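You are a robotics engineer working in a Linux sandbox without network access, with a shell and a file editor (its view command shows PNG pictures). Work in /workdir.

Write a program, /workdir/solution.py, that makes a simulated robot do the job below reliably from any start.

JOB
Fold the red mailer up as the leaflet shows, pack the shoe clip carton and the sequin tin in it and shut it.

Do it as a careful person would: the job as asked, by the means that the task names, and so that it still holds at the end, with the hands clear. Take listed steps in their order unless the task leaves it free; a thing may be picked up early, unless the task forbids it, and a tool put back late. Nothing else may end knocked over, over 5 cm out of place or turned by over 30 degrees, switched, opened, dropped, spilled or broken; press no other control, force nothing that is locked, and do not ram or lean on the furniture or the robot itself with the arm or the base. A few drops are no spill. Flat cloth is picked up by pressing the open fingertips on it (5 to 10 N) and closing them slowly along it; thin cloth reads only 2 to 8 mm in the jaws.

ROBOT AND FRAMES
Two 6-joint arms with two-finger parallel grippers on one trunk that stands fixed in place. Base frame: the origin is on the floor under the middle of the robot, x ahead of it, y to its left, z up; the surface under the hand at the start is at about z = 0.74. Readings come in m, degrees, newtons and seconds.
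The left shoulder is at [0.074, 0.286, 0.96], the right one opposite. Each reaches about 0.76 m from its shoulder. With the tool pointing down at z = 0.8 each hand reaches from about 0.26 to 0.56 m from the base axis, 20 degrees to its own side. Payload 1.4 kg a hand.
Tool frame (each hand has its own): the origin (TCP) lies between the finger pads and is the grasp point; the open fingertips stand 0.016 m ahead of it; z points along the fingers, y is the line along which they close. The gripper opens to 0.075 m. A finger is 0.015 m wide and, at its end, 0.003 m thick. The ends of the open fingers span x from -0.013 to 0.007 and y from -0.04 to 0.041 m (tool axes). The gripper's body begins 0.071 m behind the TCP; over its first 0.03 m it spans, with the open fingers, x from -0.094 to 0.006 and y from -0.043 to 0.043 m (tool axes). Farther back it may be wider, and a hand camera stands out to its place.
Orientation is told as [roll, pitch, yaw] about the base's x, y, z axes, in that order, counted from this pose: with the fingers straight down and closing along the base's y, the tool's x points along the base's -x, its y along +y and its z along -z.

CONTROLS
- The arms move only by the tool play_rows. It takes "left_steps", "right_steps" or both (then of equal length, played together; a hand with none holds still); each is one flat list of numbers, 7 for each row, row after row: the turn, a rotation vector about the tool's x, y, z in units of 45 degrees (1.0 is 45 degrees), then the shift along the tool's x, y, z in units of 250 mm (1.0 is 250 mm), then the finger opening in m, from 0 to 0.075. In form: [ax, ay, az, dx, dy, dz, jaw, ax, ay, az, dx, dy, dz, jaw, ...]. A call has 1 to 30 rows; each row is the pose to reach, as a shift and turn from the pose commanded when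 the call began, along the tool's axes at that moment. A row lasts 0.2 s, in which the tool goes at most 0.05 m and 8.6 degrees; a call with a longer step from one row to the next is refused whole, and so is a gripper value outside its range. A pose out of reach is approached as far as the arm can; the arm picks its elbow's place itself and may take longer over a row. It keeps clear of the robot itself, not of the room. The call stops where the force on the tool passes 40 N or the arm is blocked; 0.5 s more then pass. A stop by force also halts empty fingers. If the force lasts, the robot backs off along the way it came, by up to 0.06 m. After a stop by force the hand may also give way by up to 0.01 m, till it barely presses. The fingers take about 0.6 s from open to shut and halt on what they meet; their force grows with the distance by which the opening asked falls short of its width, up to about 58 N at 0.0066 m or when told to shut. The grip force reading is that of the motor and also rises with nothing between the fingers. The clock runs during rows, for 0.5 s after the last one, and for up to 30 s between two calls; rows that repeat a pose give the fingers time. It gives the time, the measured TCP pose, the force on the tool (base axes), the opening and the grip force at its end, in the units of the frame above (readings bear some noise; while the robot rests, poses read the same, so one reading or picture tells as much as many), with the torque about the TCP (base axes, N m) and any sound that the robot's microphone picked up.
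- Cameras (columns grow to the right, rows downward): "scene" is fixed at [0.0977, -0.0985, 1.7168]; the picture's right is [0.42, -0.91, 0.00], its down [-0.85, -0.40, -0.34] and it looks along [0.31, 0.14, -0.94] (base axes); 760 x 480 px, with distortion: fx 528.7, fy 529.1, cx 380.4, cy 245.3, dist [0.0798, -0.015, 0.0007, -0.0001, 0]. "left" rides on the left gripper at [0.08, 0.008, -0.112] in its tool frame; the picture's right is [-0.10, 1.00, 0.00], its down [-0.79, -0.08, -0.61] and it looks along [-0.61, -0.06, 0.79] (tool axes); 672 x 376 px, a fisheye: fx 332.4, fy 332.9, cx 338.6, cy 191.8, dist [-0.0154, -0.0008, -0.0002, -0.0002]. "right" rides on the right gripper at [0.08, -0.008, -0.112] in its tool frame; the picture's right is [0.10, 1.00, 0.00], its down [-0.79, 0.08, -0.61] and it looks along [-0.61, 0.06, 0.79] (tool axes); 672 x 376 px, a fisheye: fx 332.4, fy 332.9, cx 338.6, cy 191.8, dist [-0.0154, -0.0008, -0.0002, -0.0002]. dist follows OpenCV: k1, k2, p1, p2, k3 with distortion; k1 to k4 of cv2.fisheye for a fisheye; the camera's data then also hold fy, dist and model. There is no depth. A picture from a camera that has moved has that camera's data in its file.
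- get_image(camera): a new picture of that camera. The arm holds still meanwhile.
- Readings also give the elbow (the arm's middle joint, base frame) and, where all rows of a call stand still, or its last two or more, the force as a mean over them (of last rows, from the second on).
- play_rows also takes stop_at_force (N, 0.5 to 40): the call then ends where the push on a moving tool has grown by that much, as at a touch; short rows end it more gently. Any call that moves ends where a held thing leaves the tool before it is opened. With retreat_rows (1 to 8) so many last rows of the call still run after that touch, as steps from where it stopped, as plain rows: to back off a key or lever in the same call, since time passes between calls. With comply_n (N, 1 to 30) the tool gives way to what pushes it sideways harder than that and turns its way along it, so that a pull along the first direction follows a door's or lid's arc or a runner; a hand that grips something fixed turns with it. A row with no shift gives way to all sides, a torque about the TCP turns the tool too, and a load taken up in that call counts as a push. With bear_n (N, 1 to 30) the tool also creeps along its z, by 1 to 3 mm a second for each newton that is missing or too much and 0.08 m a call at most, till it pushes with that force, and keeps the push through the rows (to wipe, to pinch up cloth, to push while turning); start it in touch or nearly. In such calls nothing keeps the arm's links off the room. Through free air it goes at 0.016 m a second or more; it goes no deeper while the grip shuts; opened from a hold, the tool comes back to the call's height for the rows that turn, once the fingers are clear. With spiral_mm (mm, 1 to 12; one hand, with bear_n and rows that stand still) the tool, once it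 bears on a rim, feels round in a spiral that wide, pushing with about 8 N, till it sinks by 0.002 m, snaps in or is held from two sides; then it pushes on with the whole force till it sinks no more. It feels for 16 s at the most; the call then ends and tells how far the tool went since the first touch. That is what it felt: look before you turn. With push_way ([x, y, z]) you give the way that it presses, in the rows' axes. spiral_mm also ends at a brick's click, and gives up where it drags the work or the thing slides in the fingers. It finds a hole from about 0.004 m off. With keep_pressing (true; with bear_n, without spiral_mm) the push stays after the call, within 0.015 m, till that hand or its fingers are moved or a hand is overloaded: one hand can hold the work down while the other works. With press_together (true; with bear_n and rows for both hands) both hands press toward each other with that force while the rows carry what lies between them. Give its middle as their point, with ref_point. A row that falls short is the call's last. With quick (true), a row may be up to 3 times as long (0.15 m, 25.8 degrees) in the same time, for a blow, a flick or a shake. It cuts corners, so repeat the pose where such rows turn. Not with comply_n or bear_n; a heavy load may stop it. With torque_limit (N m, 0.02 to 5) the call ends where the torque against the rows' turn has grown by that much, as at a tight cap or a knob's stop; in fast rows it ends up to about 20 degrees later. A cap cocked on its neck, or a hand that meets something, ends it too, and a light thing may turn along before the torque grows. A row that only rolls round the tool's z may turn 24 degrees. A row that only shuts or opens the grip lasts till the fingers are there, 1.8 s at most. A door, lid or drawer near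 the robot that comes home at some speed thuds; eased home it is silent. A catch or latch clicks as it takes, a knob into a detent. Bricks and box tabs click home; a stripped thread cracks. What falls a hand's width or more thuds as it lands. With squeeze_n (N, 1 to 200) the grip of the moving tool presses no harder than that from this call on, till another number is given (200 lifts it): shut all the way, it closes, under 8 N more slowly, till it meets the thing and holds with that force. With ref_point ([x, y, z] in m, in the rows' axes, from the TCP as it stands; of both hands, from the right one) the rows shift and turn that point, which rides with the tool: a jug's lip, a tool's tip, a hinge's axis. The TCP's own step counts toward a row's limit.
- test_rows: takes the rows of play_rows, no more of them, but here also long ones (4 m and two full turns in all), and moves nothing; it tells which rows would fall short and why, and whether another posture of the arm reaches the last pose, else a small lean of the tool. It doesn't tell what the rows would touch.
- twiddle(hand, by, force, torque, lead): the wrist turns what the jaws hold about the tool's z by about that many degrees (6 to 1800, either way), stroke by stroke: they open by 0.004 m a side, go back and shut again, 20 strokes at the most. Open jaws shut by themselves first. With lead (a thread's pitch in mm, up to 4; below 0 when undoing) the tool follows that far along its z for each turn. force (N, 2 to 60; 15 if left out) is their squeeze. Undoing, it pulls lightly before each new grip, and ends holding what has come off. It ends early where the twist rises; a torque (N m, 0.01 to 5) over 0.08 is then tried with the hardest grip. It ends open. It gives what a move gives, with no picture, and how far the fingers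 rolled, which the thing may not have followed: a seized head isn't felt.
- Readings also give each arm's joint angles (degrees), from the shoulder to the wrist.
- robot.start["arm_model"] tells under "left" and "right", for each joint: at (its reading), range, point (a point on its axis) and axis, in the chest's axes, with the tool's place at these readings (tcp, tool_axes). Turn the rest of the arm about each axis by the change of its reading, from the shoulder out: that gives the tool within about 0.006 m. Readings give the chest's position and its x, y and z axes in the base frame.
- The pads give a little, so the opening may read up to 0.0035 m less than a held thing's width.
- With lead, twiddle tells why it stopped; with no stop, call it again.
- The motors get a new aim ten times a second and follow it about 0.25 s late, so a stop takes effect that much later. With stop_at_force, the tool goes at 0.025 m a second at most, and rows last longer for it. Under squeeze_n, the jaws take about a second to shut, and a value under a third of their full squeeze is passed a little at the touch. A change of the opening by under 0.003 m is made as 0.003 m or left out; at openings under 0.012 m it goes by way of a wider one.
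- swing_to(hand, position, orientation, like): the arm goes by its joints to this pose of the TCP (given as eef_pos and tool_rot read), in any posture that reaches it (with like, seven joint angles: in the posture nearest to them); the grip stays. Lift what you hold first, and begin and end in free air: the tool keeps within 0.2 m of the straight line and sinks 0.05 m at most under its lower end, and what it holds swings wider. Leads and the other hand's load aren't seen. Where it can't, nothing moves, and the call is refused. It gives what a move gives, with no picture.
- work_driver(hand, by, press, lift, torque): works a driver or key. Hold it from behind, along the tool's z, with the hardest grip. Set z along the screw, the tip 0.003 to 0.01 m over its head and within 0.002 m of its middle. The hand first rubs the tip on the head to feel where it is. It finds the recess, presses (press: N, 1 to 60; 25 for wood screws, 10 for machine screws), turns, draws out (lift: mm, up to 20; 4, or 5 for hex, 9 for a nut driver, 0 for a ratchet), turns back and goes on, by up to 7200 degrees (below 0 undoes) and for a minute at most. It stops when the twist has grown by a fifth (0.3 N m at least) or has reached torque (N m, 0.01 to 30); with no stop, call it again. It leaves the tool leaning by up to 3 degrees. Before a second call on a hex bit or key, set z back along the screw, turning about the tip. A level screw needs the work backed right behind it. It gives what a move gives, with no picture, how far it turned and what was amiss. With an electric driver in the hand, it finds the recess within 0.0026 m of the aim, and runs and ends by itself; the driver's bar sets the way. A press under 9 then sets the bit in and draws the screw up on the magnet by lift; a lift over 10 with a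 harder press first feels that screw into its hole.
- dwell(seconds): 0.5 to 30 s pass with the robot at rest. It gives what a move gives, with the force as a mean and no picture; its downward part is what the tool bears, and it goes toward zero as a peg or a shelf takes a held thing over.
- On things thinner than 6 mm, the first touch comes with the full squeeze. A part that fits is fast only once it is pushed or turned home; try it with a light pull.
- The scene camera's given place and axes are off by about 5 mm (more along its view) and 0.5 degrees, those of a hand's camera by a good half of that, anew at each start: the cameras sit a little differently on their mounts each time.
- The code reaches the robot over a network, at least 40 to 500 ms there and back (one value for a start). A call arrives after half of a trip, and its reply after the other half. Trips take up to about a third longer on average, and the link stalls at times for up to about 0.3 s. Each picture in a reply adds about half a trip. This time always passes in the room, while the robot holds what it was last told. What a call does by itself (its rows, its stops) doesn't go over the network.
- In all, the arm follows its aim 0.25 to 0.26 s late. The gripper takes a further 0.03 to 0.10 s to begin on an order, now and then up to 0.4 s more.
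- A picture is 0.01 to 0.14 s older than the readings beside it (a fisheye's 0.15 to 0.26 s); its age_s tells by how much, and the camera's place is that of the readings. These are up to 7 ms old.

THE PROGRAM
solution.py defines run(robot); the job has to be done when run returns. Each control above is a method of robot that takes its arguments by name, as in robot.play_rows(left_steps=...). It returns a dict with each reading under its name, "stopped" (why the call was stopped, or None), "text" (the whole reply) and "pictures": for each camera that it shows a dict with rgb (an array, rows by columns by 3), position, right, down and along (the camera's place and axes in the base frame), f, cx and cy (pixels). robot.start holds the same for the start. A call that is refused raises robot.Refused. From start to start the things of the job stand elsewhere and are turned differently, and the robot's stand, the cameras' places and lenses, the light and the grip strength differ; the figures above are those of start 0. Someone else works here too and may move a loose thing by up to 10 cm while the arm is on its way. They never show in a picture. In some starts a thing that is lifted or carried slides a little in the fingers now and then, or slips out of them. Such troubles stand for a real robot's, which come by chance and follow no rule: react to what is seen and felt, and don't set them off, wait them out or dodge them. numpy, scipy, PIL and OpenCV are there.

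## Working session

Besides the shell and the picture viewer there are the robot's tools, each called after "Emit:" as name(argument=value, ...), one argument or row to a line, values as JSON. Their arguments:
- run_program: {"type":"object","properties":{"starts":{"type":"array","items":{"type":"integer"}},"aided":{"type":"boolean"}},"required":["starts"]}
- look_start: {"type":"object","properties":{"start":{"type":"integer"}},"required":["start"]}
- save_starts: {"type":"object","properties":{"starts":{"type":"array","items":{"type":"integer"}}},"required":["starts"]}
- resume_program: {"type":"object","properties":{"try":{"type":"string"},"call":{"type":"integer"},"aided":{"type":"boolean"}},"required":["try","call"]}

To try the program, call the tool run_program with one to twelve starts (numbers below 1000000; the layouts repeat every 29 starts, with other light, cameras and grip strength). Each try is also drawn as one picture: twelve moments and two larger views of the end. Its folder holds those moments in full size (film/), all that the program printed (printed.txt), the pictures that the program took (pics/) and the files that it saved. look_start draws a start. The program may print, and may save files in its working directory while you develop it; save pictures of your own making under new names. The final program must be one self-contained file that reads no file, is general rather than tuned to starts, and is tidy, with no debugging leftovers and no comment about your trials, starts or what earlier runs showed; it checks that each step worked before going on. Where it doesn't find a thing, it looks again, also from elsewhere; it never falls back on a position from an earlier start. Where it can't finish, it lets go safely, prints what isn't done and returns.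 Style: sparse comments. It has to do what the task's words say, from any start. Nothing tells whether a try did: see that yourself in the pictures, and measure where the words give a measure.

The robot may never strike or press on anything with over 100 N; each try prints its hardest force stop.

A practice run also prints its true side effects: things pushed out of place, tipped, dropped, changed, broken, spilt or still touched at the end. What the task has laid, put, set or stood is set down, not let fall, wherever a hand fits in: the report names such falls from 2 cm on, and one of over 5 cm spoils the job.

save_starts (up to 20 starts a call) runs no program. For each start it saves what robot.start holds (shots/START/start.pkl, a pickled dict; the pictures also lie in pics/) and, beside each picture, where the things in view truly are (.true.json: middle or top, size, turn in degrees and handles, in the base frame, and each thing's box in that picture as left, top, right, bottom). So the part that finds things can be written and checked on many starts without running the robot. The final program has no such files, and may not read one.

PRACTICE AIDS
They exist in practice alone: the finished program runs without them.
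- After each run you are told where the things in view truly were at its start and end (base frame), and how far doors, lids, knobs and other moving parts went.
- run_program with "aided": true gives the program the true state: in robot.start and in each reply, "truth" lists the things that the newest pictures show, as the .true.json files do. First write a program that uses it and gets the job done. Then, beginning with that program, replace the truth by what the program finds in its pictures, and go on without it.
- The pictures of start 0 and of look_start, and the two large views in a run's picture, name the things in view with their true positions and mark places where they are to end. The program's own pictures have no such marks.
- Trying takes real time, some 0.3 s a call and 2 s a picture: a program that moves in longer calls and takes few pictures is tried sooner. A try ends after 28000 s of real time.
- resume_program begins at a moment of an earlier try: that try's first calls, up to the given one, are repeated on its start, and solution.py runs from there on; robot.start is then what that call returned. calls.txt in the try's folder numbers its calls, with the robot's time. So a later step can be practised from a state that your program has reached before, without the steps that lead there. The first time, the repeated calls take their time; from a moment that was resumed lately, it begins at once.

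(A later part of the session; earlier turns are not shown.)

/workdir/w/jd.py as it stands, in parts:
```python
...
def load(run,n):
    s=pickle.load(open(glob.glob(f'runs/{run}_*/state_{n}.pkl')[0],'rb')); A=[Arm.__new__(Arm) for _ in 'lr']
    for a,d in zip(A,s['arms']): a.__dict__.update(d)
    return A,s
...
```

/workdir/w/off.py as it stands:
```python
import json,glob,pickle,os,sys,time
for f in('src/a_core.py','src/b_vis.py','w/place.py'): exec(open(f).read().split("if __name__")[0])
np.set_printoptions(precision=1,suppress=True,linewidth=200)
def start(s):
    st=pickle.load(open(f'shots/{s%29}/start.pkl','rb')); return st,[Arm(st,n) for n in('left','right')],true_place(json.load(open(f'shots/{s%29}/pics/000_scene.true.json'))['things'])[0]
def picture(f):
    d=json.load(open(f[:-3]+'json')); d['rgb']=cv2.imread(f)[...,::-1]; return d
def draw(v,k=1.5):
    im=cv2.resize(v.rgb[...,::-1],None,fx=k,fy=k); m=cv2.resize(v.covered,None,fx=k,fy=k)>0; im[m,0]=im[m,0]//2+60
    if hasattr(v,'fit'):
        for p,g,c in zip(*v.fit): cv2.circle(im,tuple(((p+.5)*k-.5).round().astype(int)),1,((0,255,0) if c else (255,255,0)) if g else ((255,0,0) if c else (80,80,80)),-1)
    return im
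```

```bash
cd /workdir; sed -n 325,340p src/a_core.py; sed -n 1,22p src/b_vis.py; cat src/c_job.py src/x_dev.py
```

```text
        """After a move through free air: adapt the dead bands to what was left over."""
        sure = (arm.travel * arm.lead > 0.002) & (arm.lead == [[1], [-1]])
        seen = np.clip((arm.sent - arm.q) * arm.lead / arm.burden(arm.q), 0.002, 0.045)
        arm.slack = arm.slack + 0.7 * (seen - arm.slack) * sure
        arm.usual = arm.usual + 0.08 * (seen - arm.usual) * sure

    def settle(self, *arms, within=1.2):
        for _ in range(3):
            arms = [arm for arm in arms if np.linalg.norm(arm.pose()[0] - arm.aim[0]) > within]
            for arm in arms:
                self.learn(arm)
            if arms:
                self.move({arm: [To()] for arm in arms}, 4)


CARD = 2.7


class Panel:
    """One flat part of the blank: u runs toward the lid, v to the left."""

    def __init__(self, name, parent, pivot, outward, outline, cuts):
        self.name, self.parent = name, parent
        self.pivot = np.array([*pivot, 0.0])
        self.axis = np.cross([*outward, 0.0], Z)
        self.outline = np.array([[*p, 0.0] for p in outline])
        ends = np.roll(self.outline, -1, 0)
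        along = ends - self.outline
        self.normals = np.cross(along, Z) / np.linalg.norm(along, axis=1)[:, None]
        self.normals *= np.sign(((self.outline - self.outline.mean(0)) * self.normals).sum(1))[:, None]
        points, normals, cut = [], [], []
        for a, d, n, kind in zip(self.outline, along, self.normals, cuts):
            count = int(np.linalg.norm(d) / 4) if kind != '-' else 0
            points += [a + d * (i + 0.5) / count for i in range(count)]
            normals += [n] * count


# Work on the mailer is written for the left arm in the mailer's own axes (u, v, height above
# the table) and mirrored for the right arm, so v always grows toward the arm's own side.


def vec(*parts):
    return np.array(parts, float)


def sin(degrees):
    return np.sin(np.radians(degrees))


def cos(degrees):
    return np.cos(np.radians(degrees))


def keyed(t, *rows):
    rows = np.array(rows, float)
    return [np.interp(t, rows[:, 0], column) for column in rows.T[1:]]


def hand(yaw, back=0.0, out=0.0):
    """Tool axes, the wrist leaning back toward the robot and out toward the arm's own side."""
    return rot(Y, -back) @ rot(X, -out) @ stance(yaw)


def rod(lean, bearing):
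    return stance(bearing - 90, lean, bearing)


def slant(T, sweep, toe):
    """A way in from the side, swept toward the crease of a panel with the axes T and toed in toward it."""
    return T @ [-cos(toe) * sin(sweep), -cos(toe) * cos(sweep), sin(toe)]


def behind(w, by):
    return To(w.p - by * w.R[:, 2], w.R, w.jaw)


def unloaded(shape, *stops):
    return [To(w.p, w.R, w.jaw, 0 * Z) for w in (shape(t)[0] for t in stops)]


def against(name, point, R, angles, moment):
    """Shut fingers on the outside of a panel, turning it about its crease."""
    panel = PANELS[name]
    T, t = unfold((0, 0, 0), [angles.get(crease, 0) for crease in CREASES])[name]
    t = t - TABLE * Z
    p = T @ [*point, -CARD / 2] + t
    f = np.linspace(0, 1, 60)[:, None, None]
    skin = np.concatenate([(h[:4] * (1 - f) + h[4:8] * f).reshape(-1, 3) for h in hand_hulls(p, R, 0, 1)[3:]])
    skin = (skin - t) @ T
    over = (skin @ panel.normals.T < (panel.outline * panel.normals).sum(1)).all(1)
    lever = np.linalg.norm(np.cross(panel.axis, [*point, 0] - panel.pivot))
    return To(p - T[:, 2] * (skin[over, 2].max() + CARD / 2), R, 0, moment / lever * T[:, 2]), T, angles


class Hands(Rig):
    """Moves in the mailer's axes."""

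    def __init__(self, robot):
        super().__init__(robot)
        self.belief = Belief(self.arms)
        self.clutter = {}

    def other(self, arm):
        return self.arms[arm is self.left]

    def axes(self, arm):
        return rot(Z, self.belief.place[2]) * [1, arm.side, 1]

    def world(self, arm, w):
        B, origin = self.axes(arm), np.r_[self.belief.place[:2], TABLE]
        return To(None if w.p is None else origin + B @ w.p, None if w.R is None else B @ w.R * [1, arm.side, 1], w.jaw,
                  None if w.load is None else np.r_[B @ w.load[:3], arm.side * B @ w.load[3:]], w.step)

    def aim(self, arm):
        B, origin = self.axes(arm), np.r_[self.belief.place[:2], TABLE]
        return To(B.T @ (arm.aim[0] - origin), B.T @ arm.aim[1] * [1, arm.side, 1])

    def crease(self, arm, name):
        return CREASES.index(name.replace('left', arm.name))

    def angle(self, arm, name):
        return self.belief.angles[self.crease(arm, name)]

    def expect(self, arm, angles, spread=3.0):
        for name, angle in angles.items():
            self.belief.reset([self.belief.ANGLES.start + self.crease(arm, name)], angle, spread)

    def demand(self, condition, trouble):
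        if not condition:
            raise Failed(trouble)

    def go(self, paths, step=30.0, hold=0, **options):
        paths = {arm: [self.world(arm, w) for w in path] for arm, path in paths.items()}
        self.demand(self.move(paths, step, hold, **options), 'a move was cut short')

    def room(self, arm, postures, jaws):
        """For each posture, the least gap between the arm and everything else."""
        other = self.other(arm)
        read = np.array([arm.balls(q, jaw) for q, jaw in zip(postures, jaws)])
        P = np.array([arm.balls(q, jaw, True) for q, jaw in zip(postures, jaws)])
        x, y, z = np.moveaxis(P, -1, 0)
        beside = cdist(read.reshape(-1, 3), other.balls(other.q, other.width)) - BALLS[:, 5]
        trunk = read[..., 0] - np.where(np.abs(read[..., 1]) < 140, 184, 170) + 999 * (BALLS[:, 0] == 3)
        gaps = [z - TABLE, trunk, beside.min(1).reshape(x.shape) - 10,
                np.maximum(z - TABLE - 260, 665 - x), np.max([z - TABLE - 100, 400 + y, 490 - x], 0)]
        for name, (R, t) in unfold(self.belief.place, self.belief.angles).items():
            panel, local = PANELS[name], (P - t) @ R
            outside = (local @ panel.normals.T - (panel.outline * panel.normals).sum(1)).max(-1)
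            gaps.append(np.hypot(outside.clip(0), local[..., 2]) - CARD / 2)
        for centre, radius in self.clutter.values():
            gaps.append(np.maximum(np.hypot(x - centre[0], y - centre[1]) - radius, z - TABLE - 20))
        return (np.min(gaps, 0) - BALLS[:, 5]).min(1)

    def route(self, arm, goal, jaw):
        """Postures and openings that lead to a goal with room to spare."""
        ends, jaws = (arm.q, goal), (arm.jaw, jaw)
        tight, tips = self.room(arm, ends, jaws), [arm.pose(q) for q in ends]
        random, best = np.random.default_rng(0), (-np.inf,)
        for attempt in range(150):
            size = min(attempt, 25) * 6
            stops = [ends[0]]
            for q, (p, R) in zip(ends, tips):
                shift = random.uniform([-0.5, -0.3, 0, 0], [0.5, 1, 1, 0.7]) * size
                via = arm.solve(p + shift[:3] * [1, arm.side, 1] - shift[3] * R[:, 2], R, q)[0]
                stops.append(via + random.normal(0, size / 1000, 6) * (attempt % 2))
            stops = np.clip(stops + [goal], arm.limits[:, 0] + 0.05, arm.limits[:, 1] - 0.05)
            legs = [np.linspace(a, b, int(np.ceil((np.abs(b - a) / [0.05, 0.05, 0.05, 0.1, 0.1, 0.12]).max())) + 1)[1:]
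                    for a, b in zip(stops, stops[1:])]
            path = np.concatenate(legs + [[goal]])
            openings = np.where(np.arange(len(path)) < len(legs[0]) + len(legs[1]) // 2, *jaws)
            far = cdist([arm.forward(q)[0] for q in path], [arm.forward(q)[0] for q in ends])
            spare = (self.room(arm, path, openings) - (tight - 2 + far / 5).min(1).clip(None, 24)).min()
            best = max(best, (spare, -attempt, path, openings))
            if best[0] > -attempt / 20:
                break
        self.demand(best[0] > -12, 'no free way for the %s arm' % arm.name)
        return best[2:]

    def travel(self, arm, w, hold=0):
        w = self.world(arm, w)
        goal, miss = arm.solve(w.p, w.R, HOME)
        self.demand(miss < 25, 'a place is out of the %s arm\'s reach' % arm.name)
        path = [To(*arm.pose(q), jaw) for q, jaw in zip(*self.route(arm, goal, arm.jaw if w.jaw is None else w.jaw))]
        arm.slack = arm.usual
        self.demand(self.move({arm: path}, 36, hold), 'a move was cut short')

    def hold(self, arm, u, v, R, jaw, push):
        """Press the card down on the table."""
        self.travel(arm, To(vec(u, v, 25), R, jaw))
        self.go({arm: [To(vec(u, v, 10), step=8), To(vec(u, v, 3), step=4), To(load=-push * Z / 2), To(load=-push * Z)]}, hold=1)

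    def lift_off(self, arm, height=20.0):
        """Waypoints that take a hand up from where it presses."""
        p = self.aim(arm).p
        return [To(load=0 * Z), To(p + 8 * Z, step=8), To(p + height * Z)]

    def let_up(self, arm):
        self.go({arm: self.lift_off(arm, 30)})
        self.park(arm)

    def park(self, *arms):
        for arm in arms or self.arms:
            p = self.axes(arm).T @ (vec(390, 270 * arm.side, TABLE + 120) - np.r_[self.belief.place[:2], TABLE])
            self.travel(arm, To(p, hand(-10 - self.belief.place[2] * arm.side, 0, 30), OPEN))

    def shut(self, arm, squeeze):
        self.go({arm: [To(jaw=0)]}, hold=5, squeeze_n=squeeze)
        for _ in range(4):
            width = arm.width
            self.wait()
            if width - arm.width < 0.5:
                break
        return arm.width

    def sweep(self, arm, shape, stops, limit=2.0, step=10.0):
        """Follow a panel round its crease; what the fingertips lag behind is made up by a harder push."""
        extra = np.zeros(3)
        for start, end in zip(stops, stops[1:]):
            path = []
            for t in np.linspace(start, end, int(abs(end - start) // 8) + 2)[1:]:
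                w, T, angles = shape(t)
                w.load[:3] += T @ extra
                path.append(w)
            self.go({arm: path}, step)
            extra = np.clip(extra + 0.7 * (self.axes(arm) @ T).T @ arm.lacking(), -limit, limit)

    def prise(self, arm, pin, way, R, rolls, squeeze=24):
        """Pin the card with one finger, catch its edge with the other and roll the hand to lift that edge."""
        def rolled(angle, width, jaw=None):
            T = rot(np.cross(way, Z), angle)
            half = width / 2 * T @ way
            at = vec(*pin, CARD + 6 * abs(R[2, 0])) + half + (71 - width) / 2 * way * (angle > 0)
            return To(at, T @ R, jaw, np.r_[-20 * Z, np.cross(half, 20 * Z) * (1 if angle > 0 else 0.2)])

        w = rolled(-2, OPEN)
        self.travel(arm, To(w.p + 45 * Z, w.R, OPEN))
        self.go({arm: [To(w.p + 30 * Z, step=12)]}, hold=2)
        self.look(arm)
        self.go({arm: [To(w.p + 7 * Z, w.R)]}, 6)
        self.settle(arm)
        self.go({arm: [To(w.p, step=4), w]}, hold=1)
        self.go({arm: [rolled(-2, 71, jaw=0)]}, hold=5, squeeze_n=squeeze)
        for angle in rolls:
            self.go({arm: [rolled(angle, max(arm.width, 50))]}, 6)
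            self.demand(arm.width > 38, 'the edge slipped from under the finger')

    def let_go(self, arm):
        load = np.r_[self.axes(arm).T @ arm.load[:3], arm.side * self.axes(arm).T @ arm.load[3:]]
        w = self.aim(arm)
        self.go({arm: [To(load=load / 4), To(jaw=min(OPEN, max(arm.width, 50) + 6), load=0 * Z), To(),
                       To(w.p - 15 * w.R[:, 2], step=8), To(w.p - 25 * w.R[:, 2] + 10 * Z)]})


import re, pickle, os, sys, time, copy
np.set_printoptions(precision=1, suppress=True, linewidth=220)
def ab(n): return ''.join(w[0] for w in n.split()) if ' ' in n else n[:2].replace('li','lid')
def ang(base=None,**k):
    a=np.zeros(16) if base is None else np.array(base,float)
    for n,v in k.items(): a[[ab(c) for c in CREASES].index(n)]=v
    return a
def ii(p): return '[%s]'%' '.join('%d'%round(x) for x in p)
TRUE={n:'red mailer '+(n+' wall' if n in('front','back') or n.endswith(('outer','inner')) else n.replace('top','wall top').replace('wing','lid wing').replace('tuck','tuck flap')) for n in CREASES}
class Spy:
    def __init__(s,robot):
        s._r=robot; s.start=robot.start; s.Refused=robot.Refused; s.truth={}; s.fresh=[]; s.n=0; s.clock=0; s.take(robot.start); s.shots=[]; s.last=np.zeros(16); s.lastp=np.zeros(4); s.text=''
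    def take(s,r):
        s.clock=r.get('clock',s.clock); s.text=r['text']
        if 'truth' in r:
            for t in r['truth']: s.truth[t['name']]=t
            s.fresh=[t['name'] for t in r['truth']]
        return r
    def __getattr__(s,k):
        def f(**a):
            s.n+=1; return s.take(getattr(s._r,k)(**a))
        return f
    def place(s):
        m=s.truth['red mailer']; return np.array([m['centre'][0]*1e3,m['centre'][1]*1e3,wrap(m['yaw']+90)])
    def now(s): return np.array([s.truth[TRUE[n]]['now'] if TRUE[n] in s.truth else 0 for n in CREASES])
    def news(s):
        if 'red mailer' not in s.truth: return ''
        a=s.now(); k=np.abs(a-s.last)>1.5; s.last=np.where(k,a,s.last); p=np.r_[s.place(),s.truth['red mailer'].get('tilt') or 0]
        t=' '.join('%s%.0f'%(ab(n),x) for n,x,c in zip(CREASES,a,k) if c)
        if np.abs(p-s.lastp).max()>1.5: s.lastp=p; t+=' box'+ii(p)
        return t
class Dev(Folder):
    def __init__(g,robot):
        if robot.start['clock']>0: g.restore(Spy(robot))
        else: super().__init__(Spy(robot)); g.more={'clutter':g.clutter}
        g.L,g.R=g.arms; g.quiet=True
    def save(g):
        pickle.dump(dict(arms=[a.__dict__ for a in g.arms],x=g.belief.x,P=g.belief.P,truth=g.robot.truth,n=g.robot.n,clock=g.robot.clock,more=getattr(g,'more',{})),open('state_%d.pkl'%g.robot.n,'wb'))
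    def restore(g,spy):
        import base64; s=pickle.loads(base64.b64decode(STATE)); g.robot=spy; spy.n=s['n']; spy.truth={**s['truth'],**spy.truth}; g.heard=''
        g.left,g.right=g.arms=[Arm.__new__(Arm) for _ in 'lr']; g.more=s.get('more',{}); g.clutter=g.more.setdefault('clutter',{})
        for a,d in zip(g.arms,s['arms']): a.__dict__.update(d); a.__dict__.update({} if 'usual' in d else dict(usual=SLACK,slack=SLACK))
        g.belief=Belief(g.arms); g.belief.x[:]=s['x']; g.belief.P=s['P']
        if abs(s['clock']-spy.clock)>2: print('CLOCK',s['clock'],spy.clock)
    def where(g):
        f=sys._getframe(2); o=[]
        while f and f.f_code.co_name!='run':
            if f.f_code.co_name not in('go','wait','move','look','tell'): o.append(f.f_code.co_name)
            f=f.f_back
        return o[0] if o else 'run'
    def tell(g,tag,arms=(),force=False):
        t=''; news=g.robot.news(); heard=re.sub(r'stops so far: \d+, the hardest at \d+ N','',g.heard[getattr(g,'told',0) if len(g.heard)>=getattr(g,'told',0) else 0:]).strip()[:130]
        for a in arms:
            e=g.axes(a).T@(a.pose()[0]-a.aim[0]); t+=' %s%se%s'%(a.name[0],ii(g.aim(a).p),ii(e))+(' MISS%.0f'%a.miss if getattr(a,'miss',0)>1 else '')+(' w%.1f'%a.width if abs(a.width-a.jaw)>2 else '')
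            force|=np.abs(e).max()>9 or getattr(a,'miss',0)>1
        g.save()
        if news or heard or force or not g.quiet: print('#%d %s%s | %s %s'%(g.robot.n,tag,t,news,heard))
        g.told=len(g.heard)
    def move(g,paths,*a,**k):
        ok=super().move(paths,*a,**k); g.tell(g.where(),list(paths)); return ok
    def wait(g,s=.5): super().wait(s); g.tell('wait')
    def shoot(g,arm=None):
        name=arm.name if arm else 'scene'; v=View(g.robot.get_image(camera=name)['pictures'][name],arm); b=g.belief
        g.robot.shots.append(dict(n=g.robot.n,name=name,x=b.x.copy(),P=b.P.copy(),arms=[(a.q,a.lead,a.width) for a in g.arms],truth=copy.deepcopy(g.robot.truth),fresh=g.robot.fresh,now=g.robot.now()))
        pickle.dump(g.robot.shots,open('shots.pkl','wb')); return v
    def look(g,*arms):
        b=g.belief; t=''
        for i,a in enumerate(arms):
            v=g.shoot(a)
            if not i:
                b.reset(b.ANGLES,g.robot.now(),2); b.reset(b.PLACE,g.robot.place()+g.more.get('off',[1.7,-7,.2]),[4,4,1.5])
            t+=ii(b.update(v).sum(1))
        g.more['off']=b.place-g.robot.place(); g.tell('look %s off%s'%(t,g.more['off']),force=True)
    def demand(g,c,t):
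        if not c:
            print('DEMAND',t,g.robot.text[-150:] if 'short' in t else '')
            if 'short' in t or getattr(g,'strict',False): raise Failed(t)
```

```bash
cd /workdir; cat src/d_fold.py; cat w/dry.py; cat w/e44.py; cat w/e40.py
```

```text
class Folder(Hands):
    def front_wall(self):
        pusher, holder = self.right, self.left
        self.prise(holder, (-36.5, 40), -X, hand(-90), (7, 14, 21, 28, 35))
        self.wait(3)
        self.let_go(holder)
        self.expect(holder, {'front': 14})
        R = hand(-92, 23, 46)

        def shape(t):
            r, over = keyed(t, (70, 58.5, 13), (100, 47, 0))
            moment, skew = keyed(t, (rest, 0, 35), (36, 380, 25), (70, 300, 8), (100, 270, 0), (135, 270, -15),
                                 (150, 420, -15))
            T = rot(Y, t)
            edge = vec(-51.5, 55, CARD / 2) + T @ [-r, 0, -CARD / 2]
            tip = edge + min(over, (edge[2] - 11) / -R[2, 2]) * R[:, 2]
            return To(tip + 25 * R[:, 1], R, 50, moment / r * T @ [sin(skew) / cos(skew), 0, 1]), T, {'front': t}

        self.hold(holder, 12, 15, hand(-30, -16, 38), 0, 20)
        rest = self.angle(pusher, 'front')
        w, = unloaded(shape, rest)
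        self.travel(pusher, To(w.p + [0, 10, 45], R, OPEN), hold=2)
        self.look(pusher)
        rest = self.angle(pusher, 'front')
        w, = unloaded(shape, rest)
        self.go({pusher: [To(w.p + [-11, 0, 22], jaw=50), To(w.p + [-10, 0, 0], step=5)]})
        self.settle(pusher)
        self.sweep(pusher, shape, [rest, 25, 38, 55, 78, 102, 125, 142, 150])
        self.wait(3)
        self.go({pusher: unloaded(shape, 140, 120, 100, 75)}, 12)
        self.expect(holder, {'front': 85})
        self.go({pusher: [behind(self.aim(pusher), 50)], holder: self.lift_off(holder)})
        self.park()

    def back_wall(self):
        lifter, holder = self.left, self.right

        def lift(t, rest=0):
            r, v, sweep, toe, moment, skew = keyed(
                t, (0, 100, 62, -32, -20, 0, 0), (12, 101, 61, -22, -22, 380, 0), (30, 103, 59, -6, -23, 380, 0),
                (45, 104, 58, 7, -19, 340, 0), (70, 104, 58, 20, -6, 270, 0), (90, 104, 58, 24, 4, 270, 0),
                (120, 100, 58, 22, 14, 270, 8))
            T = rot(Y, -t)
            R = aimed(slant(T, sweep, toe), -rot(Y, -min(t, 21 + 0.7 * t))[:, 2])
            tip = np.maximum(vec(51.5, v, CARD / 2) + T @ [r, 0, -CARD / 2], [-99, 0, 3.3])
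            moment *= np.clip((t - rest) / (rest + 1), 0, 1)
            return To(tip - OPEN / 2 * R[:, 1], R, OPEN, moment / r * T @ [-sin(skew), 0, 1]), T, {'back': t}

        def shove(t):
            r, v, sweep, toe, moment, skew = keyed(
                t, (52, 100, 58, 27, 0, 0, 0), (66, 100, 55, 25, 2, 0, 0), (90, 85, 50, 25, 10, 110, 5),
                (120, 56, 45, 25, 26, 265, 18), (140, 52, 45, 18, 38, 400, 18), (150, 52, 45, 14, 42, 480, 15))
            T = rot(Y, -t)
            way = slant(T, sweep, toe)
            R = aimed(way, np.cross(way, T[:, 2]))
            tip = vec(51.5, v, CARD / 2) + T @ [r, 0, -CARD / 2] - 6 * R[:, 0]
            return To(tip, R, 0, moment / r * T @ [-sin(skew), 0, 1]), T, {'back': t}

        w, = unloaded(lift, 0)
        outside = w.p - 62 * w.R[:, 2] * [1, 1, 0]
        self.travel(lifter, To(outside + 25 * Z, w.R, OPEN))
        self.go({lifter: [To(outside + 3 * Z)]}, 8, hold=1)
        self.prise(holder, (37.5, 92), X, hand(-90, 0, 22), [6], squeeze=17)
        self.expect(holder, {'back': 9})
        self.go({lifter: [To(w.p + 2 * Z)]}, 14, hold=1)
        self.let_go(holder)
        self.hold(holder, 6, 62, hand(-95, 0, 28), 0, 20)
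        self.sweep(lifter, lift, [0, 15, 35, 60, 80], limit=1.5)
        self.go({lifter: unloaded(lift, 70, 50, 28)}, 16)
        self.expect(holder, {'back': 40})
        self.go({holder: self.lift_off(holder)})
        self.hold(holder, 0, 190, hand(-90, 0, 30), OPEN, 18)
        self.look(None)
        self.sweep(lifter, lambda t: lift(t, 40), [30, 62, 80, 98, 114], limit=1.5)
        self.go({lifter: unloaded(lift, 104, 90, 74, 58)}, 16)
        self.expect(holder, {'back': 60})
        self.go({lifter: [behind(self.aim(lifter), 90)]})
        w, = unloaded(shove, 52)
        self.travel(lifter, behind(w, 70))
        self.go({lifter: [w]}, 16)
        self.sweep(lifter, shove, [55, 85, 108, 128, 140, 146])
        self.wait(2)
        self.go({lifter: unloaded(shove, 135, 120, 105, 90, 72)}, 16)
        self.expect(holder, {'back': 80})
        self.go({lifter: [behind(self.aim(lifter), 80)], holder: self.lift_off(holder)})
        self.park()

    def grip_front(self, arm):
        lean = max(90 - self.angle(arm, 'front'), 0)
        at = vec(-51.5 - 30 * sin(lean), 45, 30)
        self.travel(arm, To(at + 45 * Z, hand(-90, lean, 20), 45))
        self.go({arm: [To(at)]}, 12, hold=1)
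        self.settle(arm)
        self.demand(self.shut(arm, 25) < 6, 'the front wall is not between the fingers')

    def carry(self, arm, goal):
        """Slide the mailer to another place by the wall in the hand."""
        w = self.aim(arm)
        self.belief.reset(self.belief.PLACE, goal, [4, 4, 2])
        self.go({arm: [To(w.p + Z, w.R, load=0 * Z)]}, 8, hold=1)
        self.go({arm: [To(w.p, load=-3 * Z)]}, 8, hold=1)

    def release(self, arm, jaw=35):
        self.go({arm: [To(load=0 * Z), To(jaw=jaw), To(), To(), behind(self.aim(arm), 45)]}, 15)
        self.park(arm)

    def ear(self, arm, wall):
        name, ahead = 'left %s ear' % wall, 1 if wall == 'back' else -1
        upright, rest = self.angle(arm, wall), self.angle(arm, name)
        ends = min(upright + 3, 88)
        stances = {'back': [(0, 0, 0, 57), (25, -10, 26, 56), (45, -40, 40, 48), (65, -72, 38, 48), (90, -82, 30, 48)],
                   'front': [(0, -90, 11, 43), (90, -90, 6, 47), (145, -90, -8, 48)]}[wall]

        def shape(t, farther=0):
            # The fingertips spiral down and outward, so that their friction draws the wall upright.
            lean, height, reach = keyed(t, (0, upright, 82, 30), (70, 88, 76, 33), (115, ends, 75, 33))
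            moment = np.interp(t - rest, [0, 15, 35, 80], [0, 60, 80, 80])
            return against(name, (height * ahead, 85 + reach + farther), hand(*keyed(t, *stances)),
                           {wall: lean, name: t}, moment)

        w, T, _ = shape(rest)
        w = To(w.p - 8 * T[:, 2], w.R, 0)
        self.travel(arm, behind(w, 35))
        self.go({arm: [w]}, 10)
        self.sweep(arm, shape, [rest] + [t for t in (30, 60, 90, 120, 146) if t > rest + 10], limit=1)
        self.wait(2)
        back = unloaded(lambda t: shape(t, 3), 135, 120, 100, 78)
        self.expect(arm, {name: 80})
        self.go({arm: back + [To(back[-1].p + 20 * Y), behind(To(back[-1].p + 20 * Y, back[-1].R), 20)]}, 14)

    def hold_floor(self, arm):
        self.hold(arm, -10, 32, hand(0, 22, 8), 0, 14)

    def steady(self, arm):
        """Take the back wall by its ear and hold it upright."""
        def shape(t, ear=90):
            T = rot(Y, 90 - t)
            at = vec(51.5, 85, CARD / 2) + T @ [-30 * sin(ear), 30 * cos(ear), 18]
            return To(at, T @ hand(0, 42, 0), load=np.interp(t, [80, 96], [0, -7]) * Z)

        rest = self.angle(arm, 'back')
        w = shape(rest, self.angle(arm, 'left back ear'))
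        self.travel(arm, behind(To(w.p, w.R, 36), 55))
        self.go({arm: [To(w.p)]}, 12, hold=1)
        self.demand(1 < self.shut(arm, 20) < 12, 'the ear is not between the fingers')
        self.go({arm: [shape(t) for t in np.linspace(rest, 96, 4)[1:]] if arm.width < 6 else [To(load=-5 * Z)]}, 8, hold=1)
        self.expect(arm, {'back': 88, 'left back ear': 90})

    def flap(self, outer, top, inner, reach):
        """A point on the outside of the inner wall, the wall's axes (normal last) and the angles."""
        angles = {'left outer': outer, 'left top': top, 'left inner': inner}
        T, t = unfold((0, 0, 0), [angles.get(crease, 0) for crease in CREASES])['left inner']
        return T @ [-18, 154.1 + reach, -CARD / 2] + t - TABLE * Z, T, angles

    def raise_side(self, arm):
        rest = [self.angle(arm, 'left ' + name) for name in ('outer', 'top', 'inner')]

        def shape(t):
            bend = np.interp(t, [0, 30], [0, 11])
            tip, T, angles = self.flap(rest[0] + t, rest[1] + bend, rest[2] + bend, 38)
            R = hand(0, 0, np.interp(t, [0, 40, 80], [69, 62, 52]))
            return To(tip - 25 * R[:, 1], R, 50, np.interp(t, [0, 30], [0, 2]) * T[:, 2]), T, angles

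        R = hand(0, 0, 69)
        self.travel(arm, To(vec(-18, 222, 25) - 25 * R[:, 1], R, 50))
        self.go({arm: [To(vec(-18, 222, 8) - 25 * R[:, 1])]}, 6)
        self.settle(arm)
        self.go({arm: [To(vec(-18, 220, 3.3) - 25 * R[:, 1]), To(vec(-18, 192, 3.8) - 25 * R[:, 1])]}, 6)
        self.sweep(arm, shape, [0, 15, 35, 60, 80], limit=1)
        back = unloaded(shape, 65, 50, 35, 20)
        self.expect(arm, {'left outer': 35, 'left top': rest[1] + 4, 'left inner': rest[2] + 4}, 6)
        self.go({arm: back + [behind(back[-1], 35)]}, 16)

    def roll_side(self, arm):
        rest = [self.angle(arm, 'left ' + name) for name in ('outer', 'top', 'inner')]
        start, bent = sum(rest), rest[1] + rest[2]

        def shape(t):
            outer = np.interp(t, [start, start + 50, 115 + bent], [rest[0], rest[0] + 28, 90])
            fold = t - outer
            tip, T, angles = self.flap(outer, fold / 2, fold / 2, 37)
            out, back = keyed(t, (60, 52, 10), (130, 50, 18), (155, 30, 22), (180, 18, 24), (210, 4, 24), (240, 0, 24))
            R = hand(0, back, out)
            tip = tip + np.interp(t, [150, 220], [3, 0]) * R[:, 1] + 6 * sin(back) * max(0, -T[2, 2]) * Z
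            jaw = np.clip((91 - tip[1]) / R[1, 1], 12, 50) if t > 180 else 50
            push = np.interp(t, [start, start + 50, 115 + bent, 145 + bent], [0, 2, 2, 4.5]) * T[:, 2]
            return To(tip + jaw / 2 * R[:, 1], R, jaw, push if t < 180 else -4 * Z), T, angles

        w, T, _ = shape(start)
        self.travel(arm, To(w.p - 22 * T[:, 2], w.R, 50))
        self.sweep(arm, shape, [start, start + 25] + [t for t in range(105, 186, 20) if t > start + 35], limit=1.5)
        self.sweep(arm, shape, [185, 220, 260], limit=0)

    def ears(self, arm):
        holder = self.other(arm)
        self.grip_front(holder)
        self.carry(holder, (432, 0, 0))
        for wall in 'back', 'front':
            self.look(arm)
            self.ear(arm, wall)
        self.park(arm)
        self.release(holder)
        self.look(arm)

    def pinch_side(self, arm):
        self.go({arm: [To(jaw=30), To(), To(vec(-12, 80, 12), load=0 * Z)]}, 6, hold=1)
        self.demand(self.shut(arm, 28) < 12 or self.shut(arm, 50) < 12, 'the inner wall does not go home')
        self.go({arm: [To(jaw=40), To(), To(), behind(self.aim(arm), 62)]}, 15)
        self.expect(arm, {'left outer': 90, 'left top': 77, 'left inner': 102, 'left front ear': 90, 'left back ear': 90}, 1)

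    def click_side(self, arm):
        """Press on the top of the double wall until its tab clicks into the slot."""
        self.travel(arm, To(vec(-4, 82, 82), hand(-90, 12, 10), 0))
        self.go({arm: [To(vec(-4, 82, 70))]}, 6)
        self.settle(arm)
        self.go({arm: [To(vec(-4, 82, 62))]}, 4)
        self.heard = ''
        for push in 6, 11, 15, 19, 23:
            self.go({arm: [To(load=-push * Z)]}, hold=2)
            if 'click' in self.heard:
                break
        self.go({arm: self.lift_off(arm, 30)})
        self.expect(arm, {'left top': 92, 'left inner': 88}, 1)

    def side(self, arm):
        holder = self.other(arm)
        self.prise(arm, (-28, 137.5), Y, hand(0, 18, 0), (7, 14, 21, 28, 35), 15)
        self.wait(2)
        self.let_go(arm)
        self.park(arm)
        self.look(arm)
        self.hold_floor(holder)
        self.raise_side(arm)
        self.go({holder: self.lift_off(holder, 30)})
        self.look(arm)
        self.steady(holder)
        self.roll_side(arm)
        self.pinch_side(arm)
        self.click_side(arm)
        self.park(arm)
        self.release(holder)
        self.look(arm)
exec(open('w/des.py').read().replace('def aimed','def aimed_'))
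for f in('src/c_job.py','src/d_fold.py','src/x_dev.py'): exec(open(f).read())
Top=Dev.__mro__[1]
class Dry(Top):
    def __init__(g,place,lim=8,err=(5,22),**A):
        g.arms=g.L,g.R=g.left,g.right=L,R; g.belief=Belief(g.arms); g.belief.place[:]=place; g.belief.angles[:]=ang(**A); g.lim=lim; g.c={}; g.heard=''; g.clutter={}
        for a in g.arms:
            a.errors=np.zeros(23); a.errors[[3,6]]=err; w=To(vec(390,270*a.side,860),stance(-10*a.side,30,90*a.side)); a.aim=w.p,w.R; a.q=a.inverse(w.p,w.R,Q0)[0]; a.lead=np.zeros(6); a.jaw=a.width=75; a.load=np.zeros(6); g.c[a]=caps(a,a.q,75)
    def look(g,*a): pass
    def learn(g,*a): pass
    def shut(g,a,s): a.jaw=a.width=0; return 2.5
    def route(g,a,goal,jaw):
        t=time.time(); r=super().route(a,goal,jaw); f=sys._getframe(2)
        if f.f_code.co_name=='hold': f=f.f_back
        m=g.room(a,r[0],r[1]); print('  route %s:%d %s n%d t%.1f room %.0f..%.0f..%.0f'%(f.f_code.co_name,f.f_lineno,a.name[0],len(m),time.time()-t,m[0],m.min(),m[-1])) if time.time()-t>.8 or m.min()<5 else 0; return r
    def wait(g,*a): pass
    def settle(g,*a,**k): pass
    def demand(g,c,t):
        if not c and 'finger' not in t: print('DEMAND',t)
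    def sweep(g,arm,shape,stops,*a,**k):
        for t in stops[1:]:
            w,T,A=shape(t); g.expect(arm,A); g.check({arm:[(*g.full(arm,w),)]},'  sweep%d'%t,True)
    def full(g,a,w): w=g.world(a,w); return w.p,w.R,w.jaw,w.load
    def move(g,paths,step=30,hold=0,**k):
        f=sys._getframe(1)
        while f.f_code.co_name in('go','hold'): f=f.f_back
        if f.f_code.co_name=='travel':
            for a,p in paths.items():
                a.aim=p[-1].p,p[-1].R; a.q=a.solve(*a.aim,HOME)[0]; a.jaw=a.width=p[-1].jaw; g.c[a]=caps(a,a.q,a.jaw)
            return True
        g.check(g.sample(paths,15),'%s:%d'%(f.f_code.co_name,f.f_lineno)); return True
    def check(g,rows,tag,contact=False):
        W={a:{} for a in rows}; n=len(next(iter(rows.values())))
        def worst(a,k,v,lim,extra=''):
            if v<lim and v<W[a].get(k,(1e9,))[0]: W[a][k]=(v,'%s%.0f%s'%(k,v,extra)+('@%s'%ii(g.aim(a).p) if n>1 else ''))
        for i in range(n):
            for a in rows:
                p,Rt,a.jaw,a.load=rows[a][i]; a.aim=p,Rt; a.width=a.jaw; q,m=a.solve(p,Rt,a.q)
                if m>1 and contact: q,m=a.solve(p,Rt,Q0)
                a.q=q; q2=q+a.torques(q,a.load)/STIFFNESS
                mar=np.degrees(np.minimum(np.minimum(q,q2)-a.limits[:,0],a.limits[:,1]-np.maximum(q,q2)))
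                worst(a,'MISS',-m,-1); worst(a,'J',mar.min(),14,'(%d)'%(mar.argmin()+1)); worst(a,'body',body(a,q),12); worst(a,'defl',-np.degrees(np.abs(q2-q)).max(),-15)
                wr=a.forward(q)[3]; worst(a,'ext',np.linalg.norm(wr[2]-wr[1])+np.linalg.norm(wr[3]-wr[2])-np.linalg.norm(wr[3]-wr[1]),50)
                g.c[a]=caps(a,q,a.jaw)
            for a in rows:
                p,Rt=a.aim; c=cloud(p,Rt,a.jaw,a.side); gp=gap(g.c[a],g.c[g.other(a)]); worst(a,'gap',gp[0],25,gp[1])
                near_=(p-c)@Rt[:,2]<=22
                for k,v in touch(c[~near_],g.belief.place,g.belief.angles).items(): worst(a,ab(k) if k not in('base','table','lid') else k,v,g.lim)
                if not contact:
                    for k,v in touch(c[near_],g.belief.place,g.belief.angles).items():
                        if k not in('base','table'): worst(a,'tip-'+ab(k),v,3)
        for a in rows:
            if W[a]: print(tag,a.name[0],' '.join(v[1] for v in W[a].values()))
def why(g,a,w,n=4):
    w=g.world(a,w); q,m=a.solve(w.p,w.R,HOME); c=cloud(w.p,w.R,w.jaw,a.side)
    print('miss%.0f q%s room%.0f body%.0f'%(m,ii(np.degrees(q)),g.room(a,[q],[w.jaw])[0],body(a,q)),{ab(k) if k not in('base','table') else k:v for k,v in near(c,g.belief.place,g.belief.angles,25).items()},'gap%.0f%s'%gap(caps(a,q,w.jaw),g.c[g.other(a)]))
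def run(robot):
    g=Dev(robot); L,R=g.arms
    g.go({L:g.lift_off(L,30)}); g.park(L); g.look(L); g.side(R); g.look(None)
def run(robot):
    g=Dev(robot); L,R=g.arms
    for a in g.arms: a.aim=a.pose()
    g.go({a:g.lift_off(a,50) for a in g.arms}); g.park(); g.look(L,R,None)
    g.raise_front(); g.back_wall(); g.look(R); g.crease_front(); g.look(L)
    g.ears(L); g.ears(R)
    g.side(R); g.side(L); g.look(None)
```

```bash
cd /workdir; cat w/des.py; cat w/d20.py; ls runs/065_start9 runs/065_start9/pics | head -60; tail -12 runs/065_start9/printed.txt; python - <<'E'
import pickle
s=pickle.load(open('runs/065_start9/state_357.pkl','rb'))
for k,v in s['truth'].items():
    if 'red mailer ' not in k: print(k,v)
print({k:v.get('now') for k,v in s['truth'].items() if 'red mailer ' in k})
E
```

```text
exec(open('w/off.py').read())
st,(L,R),_=start(27)
def frames(a,q):
    p,Rt,ax,pt=a.forward(q); s=a.side; fw=s*ax[4]
    F=[(p,Rt*[1,s,1]),(pt[5],np.c_[fw,np.cross(-Rt[:,2],fw)*s,-Rt[:,2]]),(pt[3],np.c_[fw,ax[3]*s,np.cross(fw,ax[3])])]
    d=pt[3]-pt[2]; d/=np.linalg.norm(d); F.append((pt[2],np.c_[d,ax[3]*s,np.cross(d,ax[3])]))
    return F
C0=[('fing',0,1,[4,1,-3],[0,12,-70],4),('slope',0,1,[-2,1,-4],[-68,10,-62],4),('rackA',0,2,[-4,34,-86],[-84,34,-86],10),('rackB',0,0,[-3,-33,-86],[-3,33,-86],10),('rackC',0,0,[-84,-33,-86],[-84,33,-86],10),
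('motor',0,0,[-44,0,-115],[-44,0,-170],29),('cam',0,0,[82,2,-137],[82,10,-137],16),('stalk',0,0,[0,0,-132],[70,6,-132],9),
('l5',1,0,[1,5,35],[42,6,31],34),('l4',2,0,[79,-2,-85],[78,0,-55],26),('l4b',2,0,[5,-11,-5],[-20,22,20],38),('l4c',2,0,[0,0,0],[63,10,-15],18),('fore',3,0,[17,-30,45],[230,10,15],30)]
def caps(a,q,jaw):
    F=frames(a,q); o=[]
    for n,f,k,p0,p1,r in C0:
        for s in((1,-1) if k else (1,)):
            o.append((n,*[F[f][0]+F[f][1]@(np.multiply(p,[1,s,1])+Y*jaw/2*s*(k==1)) for p in(p0,p1)],r))
    return [x[0] for x in o],*[np.array([x[i] for x in o]) for i in(1,2,3)]
def seg(a,b,c,d):
    u,v,w=b-a,d-c,a-c; A_=(u*u).sum(-1)+1e-6;B_=(u*v).sum(-1);C_=(v*v).sum(-1)+1e-6;D_=(u*w).sum(-1);E_=(v*w).sum(-1)
    s=np.clip((B_*E_-C_*D_)/(A_*C_-B_*B_+1e-3),0,1); t=np.clip((B_*s+E_)/C_,0,1); s=np.clip((B_*t-D_)/A_,0,1)
    return np.linalg.norm(w+s[...,None]*u-t[...,None]*v,axis=-1)
def gap(c1,c2):
    n,a,b,r=c1; m,c,d,s=c2; D=seg(a[:,None],b[:,None],c[None],d[None])-r[:,None]-s; k=D.argmin()
    return D.min(),n[k//len(m)]+'/'+m[k%len(m)]
Q0=np.radians([30,40,90,40,80,0])
def ik(a,place,uvz,s,q=Q0):
    B=rot(Z,place[2]); Rt=B@(stance(*s) if len(np.shape(s))==1 else s); p=np.r_[place[:2],TABLE]+B@np.array(uvz,float)
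    q,m=a.inverse(p,Rt,q,.02)
    return q,(np.degrees(np.minimum(q-a.limits[:,0],a.limits[:,1]-q).min()) if m<1 else -m),p,Rt
def cloud(p,Rt,jaw,side):
    o=[]
    for k,h in enumerate(hand_hulls(p,Rt,jaw,side)):
        if k==2: hs=[h[:8],h[8:]]
        elif k>2: hs=[h[:8],h[4:]]
        else: hs=[h]
        for h in hs:
            f=np.linspace(0,1,7)[:,None,None,None]; i,j=np.triu_indices(len(h),1)
            o.append((h[i]*f[:,0]+h[j]*(1-f[:,0])).reshape(-1,3))
    return np.concatenate(o)
def angles(**k):
    a=np.zeros(16)
    for n,v in k.items():
        for i,c in enumerate(CREASES):
            w=c.split(); ab=''.join(x[0] for x in w)
            if n in(c,ab) and (len(w)>1 or n==c) or (len(w)>1 and n==w[-1]): a[i]=v
    return a
def touch(pts,place,ang):
    out={}
    for n,(Rp,t) in unfold(place,ang).items():
        P=PANELS[n]; l=(pts-t)@Rp; e=np.maximum((l@P.normals.T-(P.outline*P.normals).sum(1)).max(1),0)
        out[n]=(np.hypot(e,np.maximum(np.abs(l[:,2])-CARD/2,0))).min()
    out['table']=pts[:,2].min()-TABLE
    return out
def near(pts,place,ang,lim=15): return {k:round(float(v)) for k,v in touch(pts,place,ang).items() if v<lim}
def body(a,q):
    nm,A,B,r=caps(a,q,0); pts=np.r_[A[:-1],B]; rr=np.r_[r[:-1],r]
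    return (pts[:,0]-rr-np.where(np.abs(pts[:,1])<140,188,174)).min()
def aimed(d,n):
    z=np.array(d,float)/np.linalg.norm(d); y=n-(n@z)*z; y/=np.linalg.norm(y); return np.c_[np.cross(y,z),y,z]
def nmax(a,q): return np.radians(18)/np.abs(a.torques(q,np.r_[0,0,-1.,0,0,0])/STIFFNESS).max()
exec(open('w/dry.py').read())
import json,glob
g=Dry((400,0,0))
for a in g.arms: a.errors[:]=0
for n in range(29):
    T={}
    for f in glob.glob('shots/%d/pics/*.true.json'%n):
        t=json.load(open(f)); t=t if isinstance(t,list) else [v for v in t.values() if isinstance(v,list)][0]
        for x in t:
            if isinstance(x,dict): T[x['name']]=x
    o='%2d'%n
    m=T['red mailer']; o+=' M'+ii([m['centre'][0]*1e3,m['centre'][1]*1e3,wrap(m['yaw']+90)])
    for k,a in('shoe clip carton',R),('sequin tin',L):
        if k not in T: o+=' none'; continue
        c=np.array(T[k]['centre'])*1e3; best=[]
        for lean in 0,15,-15,30,-30,45,-45:
            for yaw in (T[k]['yaw'],T[k]['yaw']+180) if a is R else (0,-30,-60):
                Rt=rot(Z,yaw)@rot(Y,-lean)@DOWN; q,ms=a.inverse(vec(c[0],c[1],TABLE+4),Rt,HOME,.15); wr=a.forward(q)[3]
                ext=np.linalg.norm(wr[2]-wr[1])+np.linalg.norm(wr[3]-wr[2])-np.linalg.norm(wr[3]-wr[1])
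                if ms<1 and body(a,q)>10: best.append((-min(ext,50),abs(lean),lean,ext))
        b=min(best) if best else None
        o+=' %s%s y%.0f %s'%(k[:2],ii(c[:2]),T[k]['yaw'],'lean%d ext%.0f'%b[2:] if b else 'NONE')
    print(o)
runs/065_start9:
calls.txt
film
film.png
pics
printed.txt
shots.pkl
solution.py
state_294.pkl
state_295.pkl
state_296.pkl
state_297.pkl
state_298.pkl
state_299.pkl
state_300.pkl
state_301.pkl
state_302.pkl
state_303.pkl
state_304.pkl
state_305.pkl
state_306.pkl
state_307.pkl
state_308.pkl
state_309.pkl
state_310.pkl
state_311.pkl
state_312.pkl
state_313.pkl
state_314.pkl
state_316.pkl
state_317.pkl
state_318.pkl
state_319.pkl
state_320.pkl
state_321.pkl
state_322.pkl
state_323.pkl
state_324.pkl
state_325.pkl
state_326.pkl
state_327.pkl
state_328.pkl
state_329.pkl
state_330.pkl
state_331.pkl
state_332.pkl
state_333.pkl
state_334.pkl
state_335.pkl
state_336.pkl
state_337.pkl
state_338.pkl
state_339.pkl
state_340.pkl
state_341.pkl
state_342.pkl
state_343.pkl
state_344.pkl
state_345.pkl
state_346.pkl
#337 sweep r[-12 78 74]e[1 3 -3] | rt16 ri40 
#338 sweep r[-13 73 68]e[-1 -1 -2] | rt35 ri44 
#339 sweep r[-15 69 60]e[0 0 -1] | rt49 ri48 
#340 sweep r[-18 72 42]e[-2 1 -5] | ro87 rt87 ri50 
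#341 sweep r[-18 82 25]e[-4 -4 -1] w22.0 | ro89 rt96 ri65 
#342 pinch_side r[-12 80 12]e[-5 -6 2] | rt98 ri59 
#343 shut r[-12 80 12]e[-3 2 1] w9.0 | rt73 ri107 box[428 20 -3 0] 
#345 pinch_side r[-37 80 69]e[3 -1 1] | rt78 ri102 
#349 settle r[-4 82 70]e[-1 0 0] | rt79 ri100 
#351 click_side r[-4 82 62]e[-1 -2 0] |  heard: click
#356 look [151 165] off[ 3.  -9.8  0. ] |  
#357 look [206 224] off[ 1.4 -7.2  0.2] |  
red mailer {'name': 'red mailer', 'centre': [0.428, 0.02, 0.741], 'size': [0.176, 0.103, 0.003], 'yaw': -93.0, 'tilt': 0, 'foot_top_z': [0.74, 0.743]}
shoe clip carton {'name': 'shoe clip carton', 'centre': [0.395, -0.337, 0.748], 'size': [0.095, 0.048, 0.017], 'yaw': -159.0, 'tilt': 0, 'foot_top_z': [0.74, 0.757]}
sequin tin {'name': 'sequin tin', 'centre': [0.462, 0.327, 0.748], 'size': [0.053, 0.053, 0.017], 'yaw': -85.0, 'tilt': 0, 'foot_top_z': [0.74, 0.757]}
{'red mailer inside': None, 'red mailer right front ear': 89.4, 'red mailer right outer wall': 89.6, 'red mailer right wall top': 80.4, 'red mailer front wall': 89.0, 'red mailer right inner wall': 98.8, 'red mailer right back ear': 89.4, 'red mailer left front ear': 89.4, 'red mailer left outer wall': 89.6, 'red mailer left wall top': 80.4, 'red mailer left inner wall': 98.8, 'red mailer back wall': 88.9, 'red mailer left back ear': 89.4, 'red mailer right lid wing': 0.8, 'red mailer left lid wing': 0.9, 'red mailer lid': -0.5, 'red mailer tuck flap': -1.0}
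```

View /workdir/runs/065_start9/film.png

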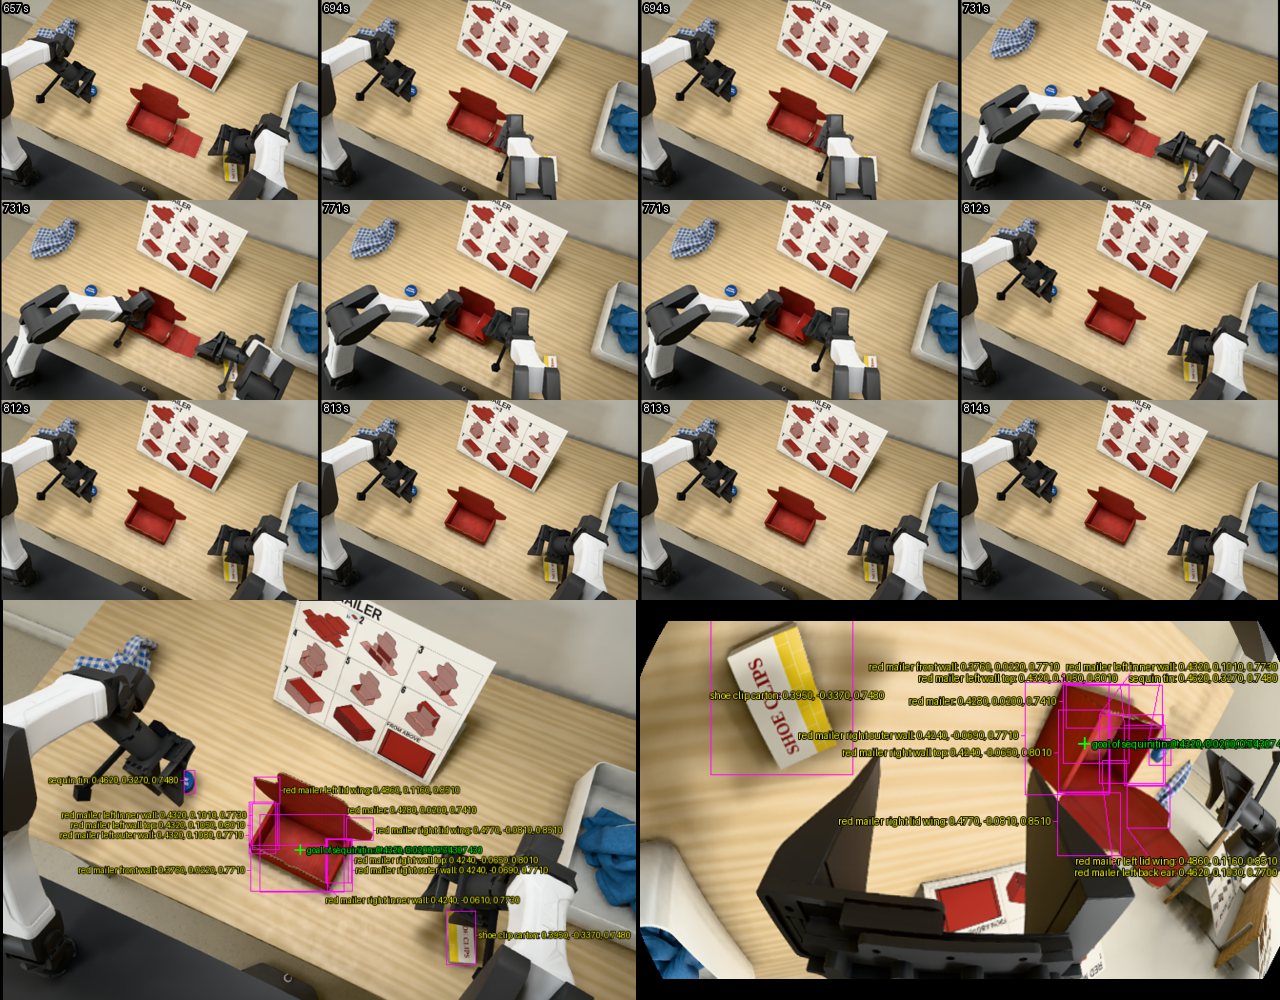

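```bash
cd /workdir; ls runs/065_start9/pics runs/065_start9/film; python - <<'E'
import pickle
s=pickle.load(open('runs/065_start9/state_357.pkl','rb'))
for k in ['red mailer inside','red mailer lid','red mailer tuck flap','red mailer left lid wing']: print(s['truth'][k])
E
```

```text
runs/065_start9/film:
00_657s.png
01_694s.png
02_694s.png
03_731s.png
04_731s.png
05_771s.png
06_771s.png
07_812s.png
08_812s.png
09_813s.png
10_813s.png
11_814s.png

runs/065_start9/pics:
362_left.json
362_left.png
365_right.json
365_right.png
381_right.json
381_right.png
395_right.json
395_right.png
426_right.json
426_right.png
427_scene.json
427_scene.png
{'name': 'red mailer inside', 'top': [0.432, 0.02, 0.743], 'size': [0.132, 0.076], 'yaw': -93.0}
{'name': 'red mailer lid', 'centre': [0.482, 0.017, 0.85], 'moves': 'turns', 'axis': [-0.05, -1.0, 0.0], 'pivot': [0.48, 0.017, 0.8], 'now': -0.5, 'shut_open': [90.0, 0.0]}
{'name': 'red mailer tuck flap', 'centre': [0.484, 0.017, 0.926], 'handles': [[0.485, 0.017, 0.944]], 'moves': 'turns', 'axis': [-0.05, -1.0, 0.0], 'pivot': [0.483, 0.017, 0.9], 'now': -1.0, 'shut_open': [90.0, 0.0]}
{'name': 'red mailer left lid wing', 'centre': [0.486, 0.116, 0.851], 'handles': [[0.487, 0.136, 0.861]], 'moves': 'turns', 'axis': [0.03, 0.0, 1.0], 'pivot': [0.486, 0.094, 0.849], 'now': 0.9, 'shut_open': [90.0, 0.0]}
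```

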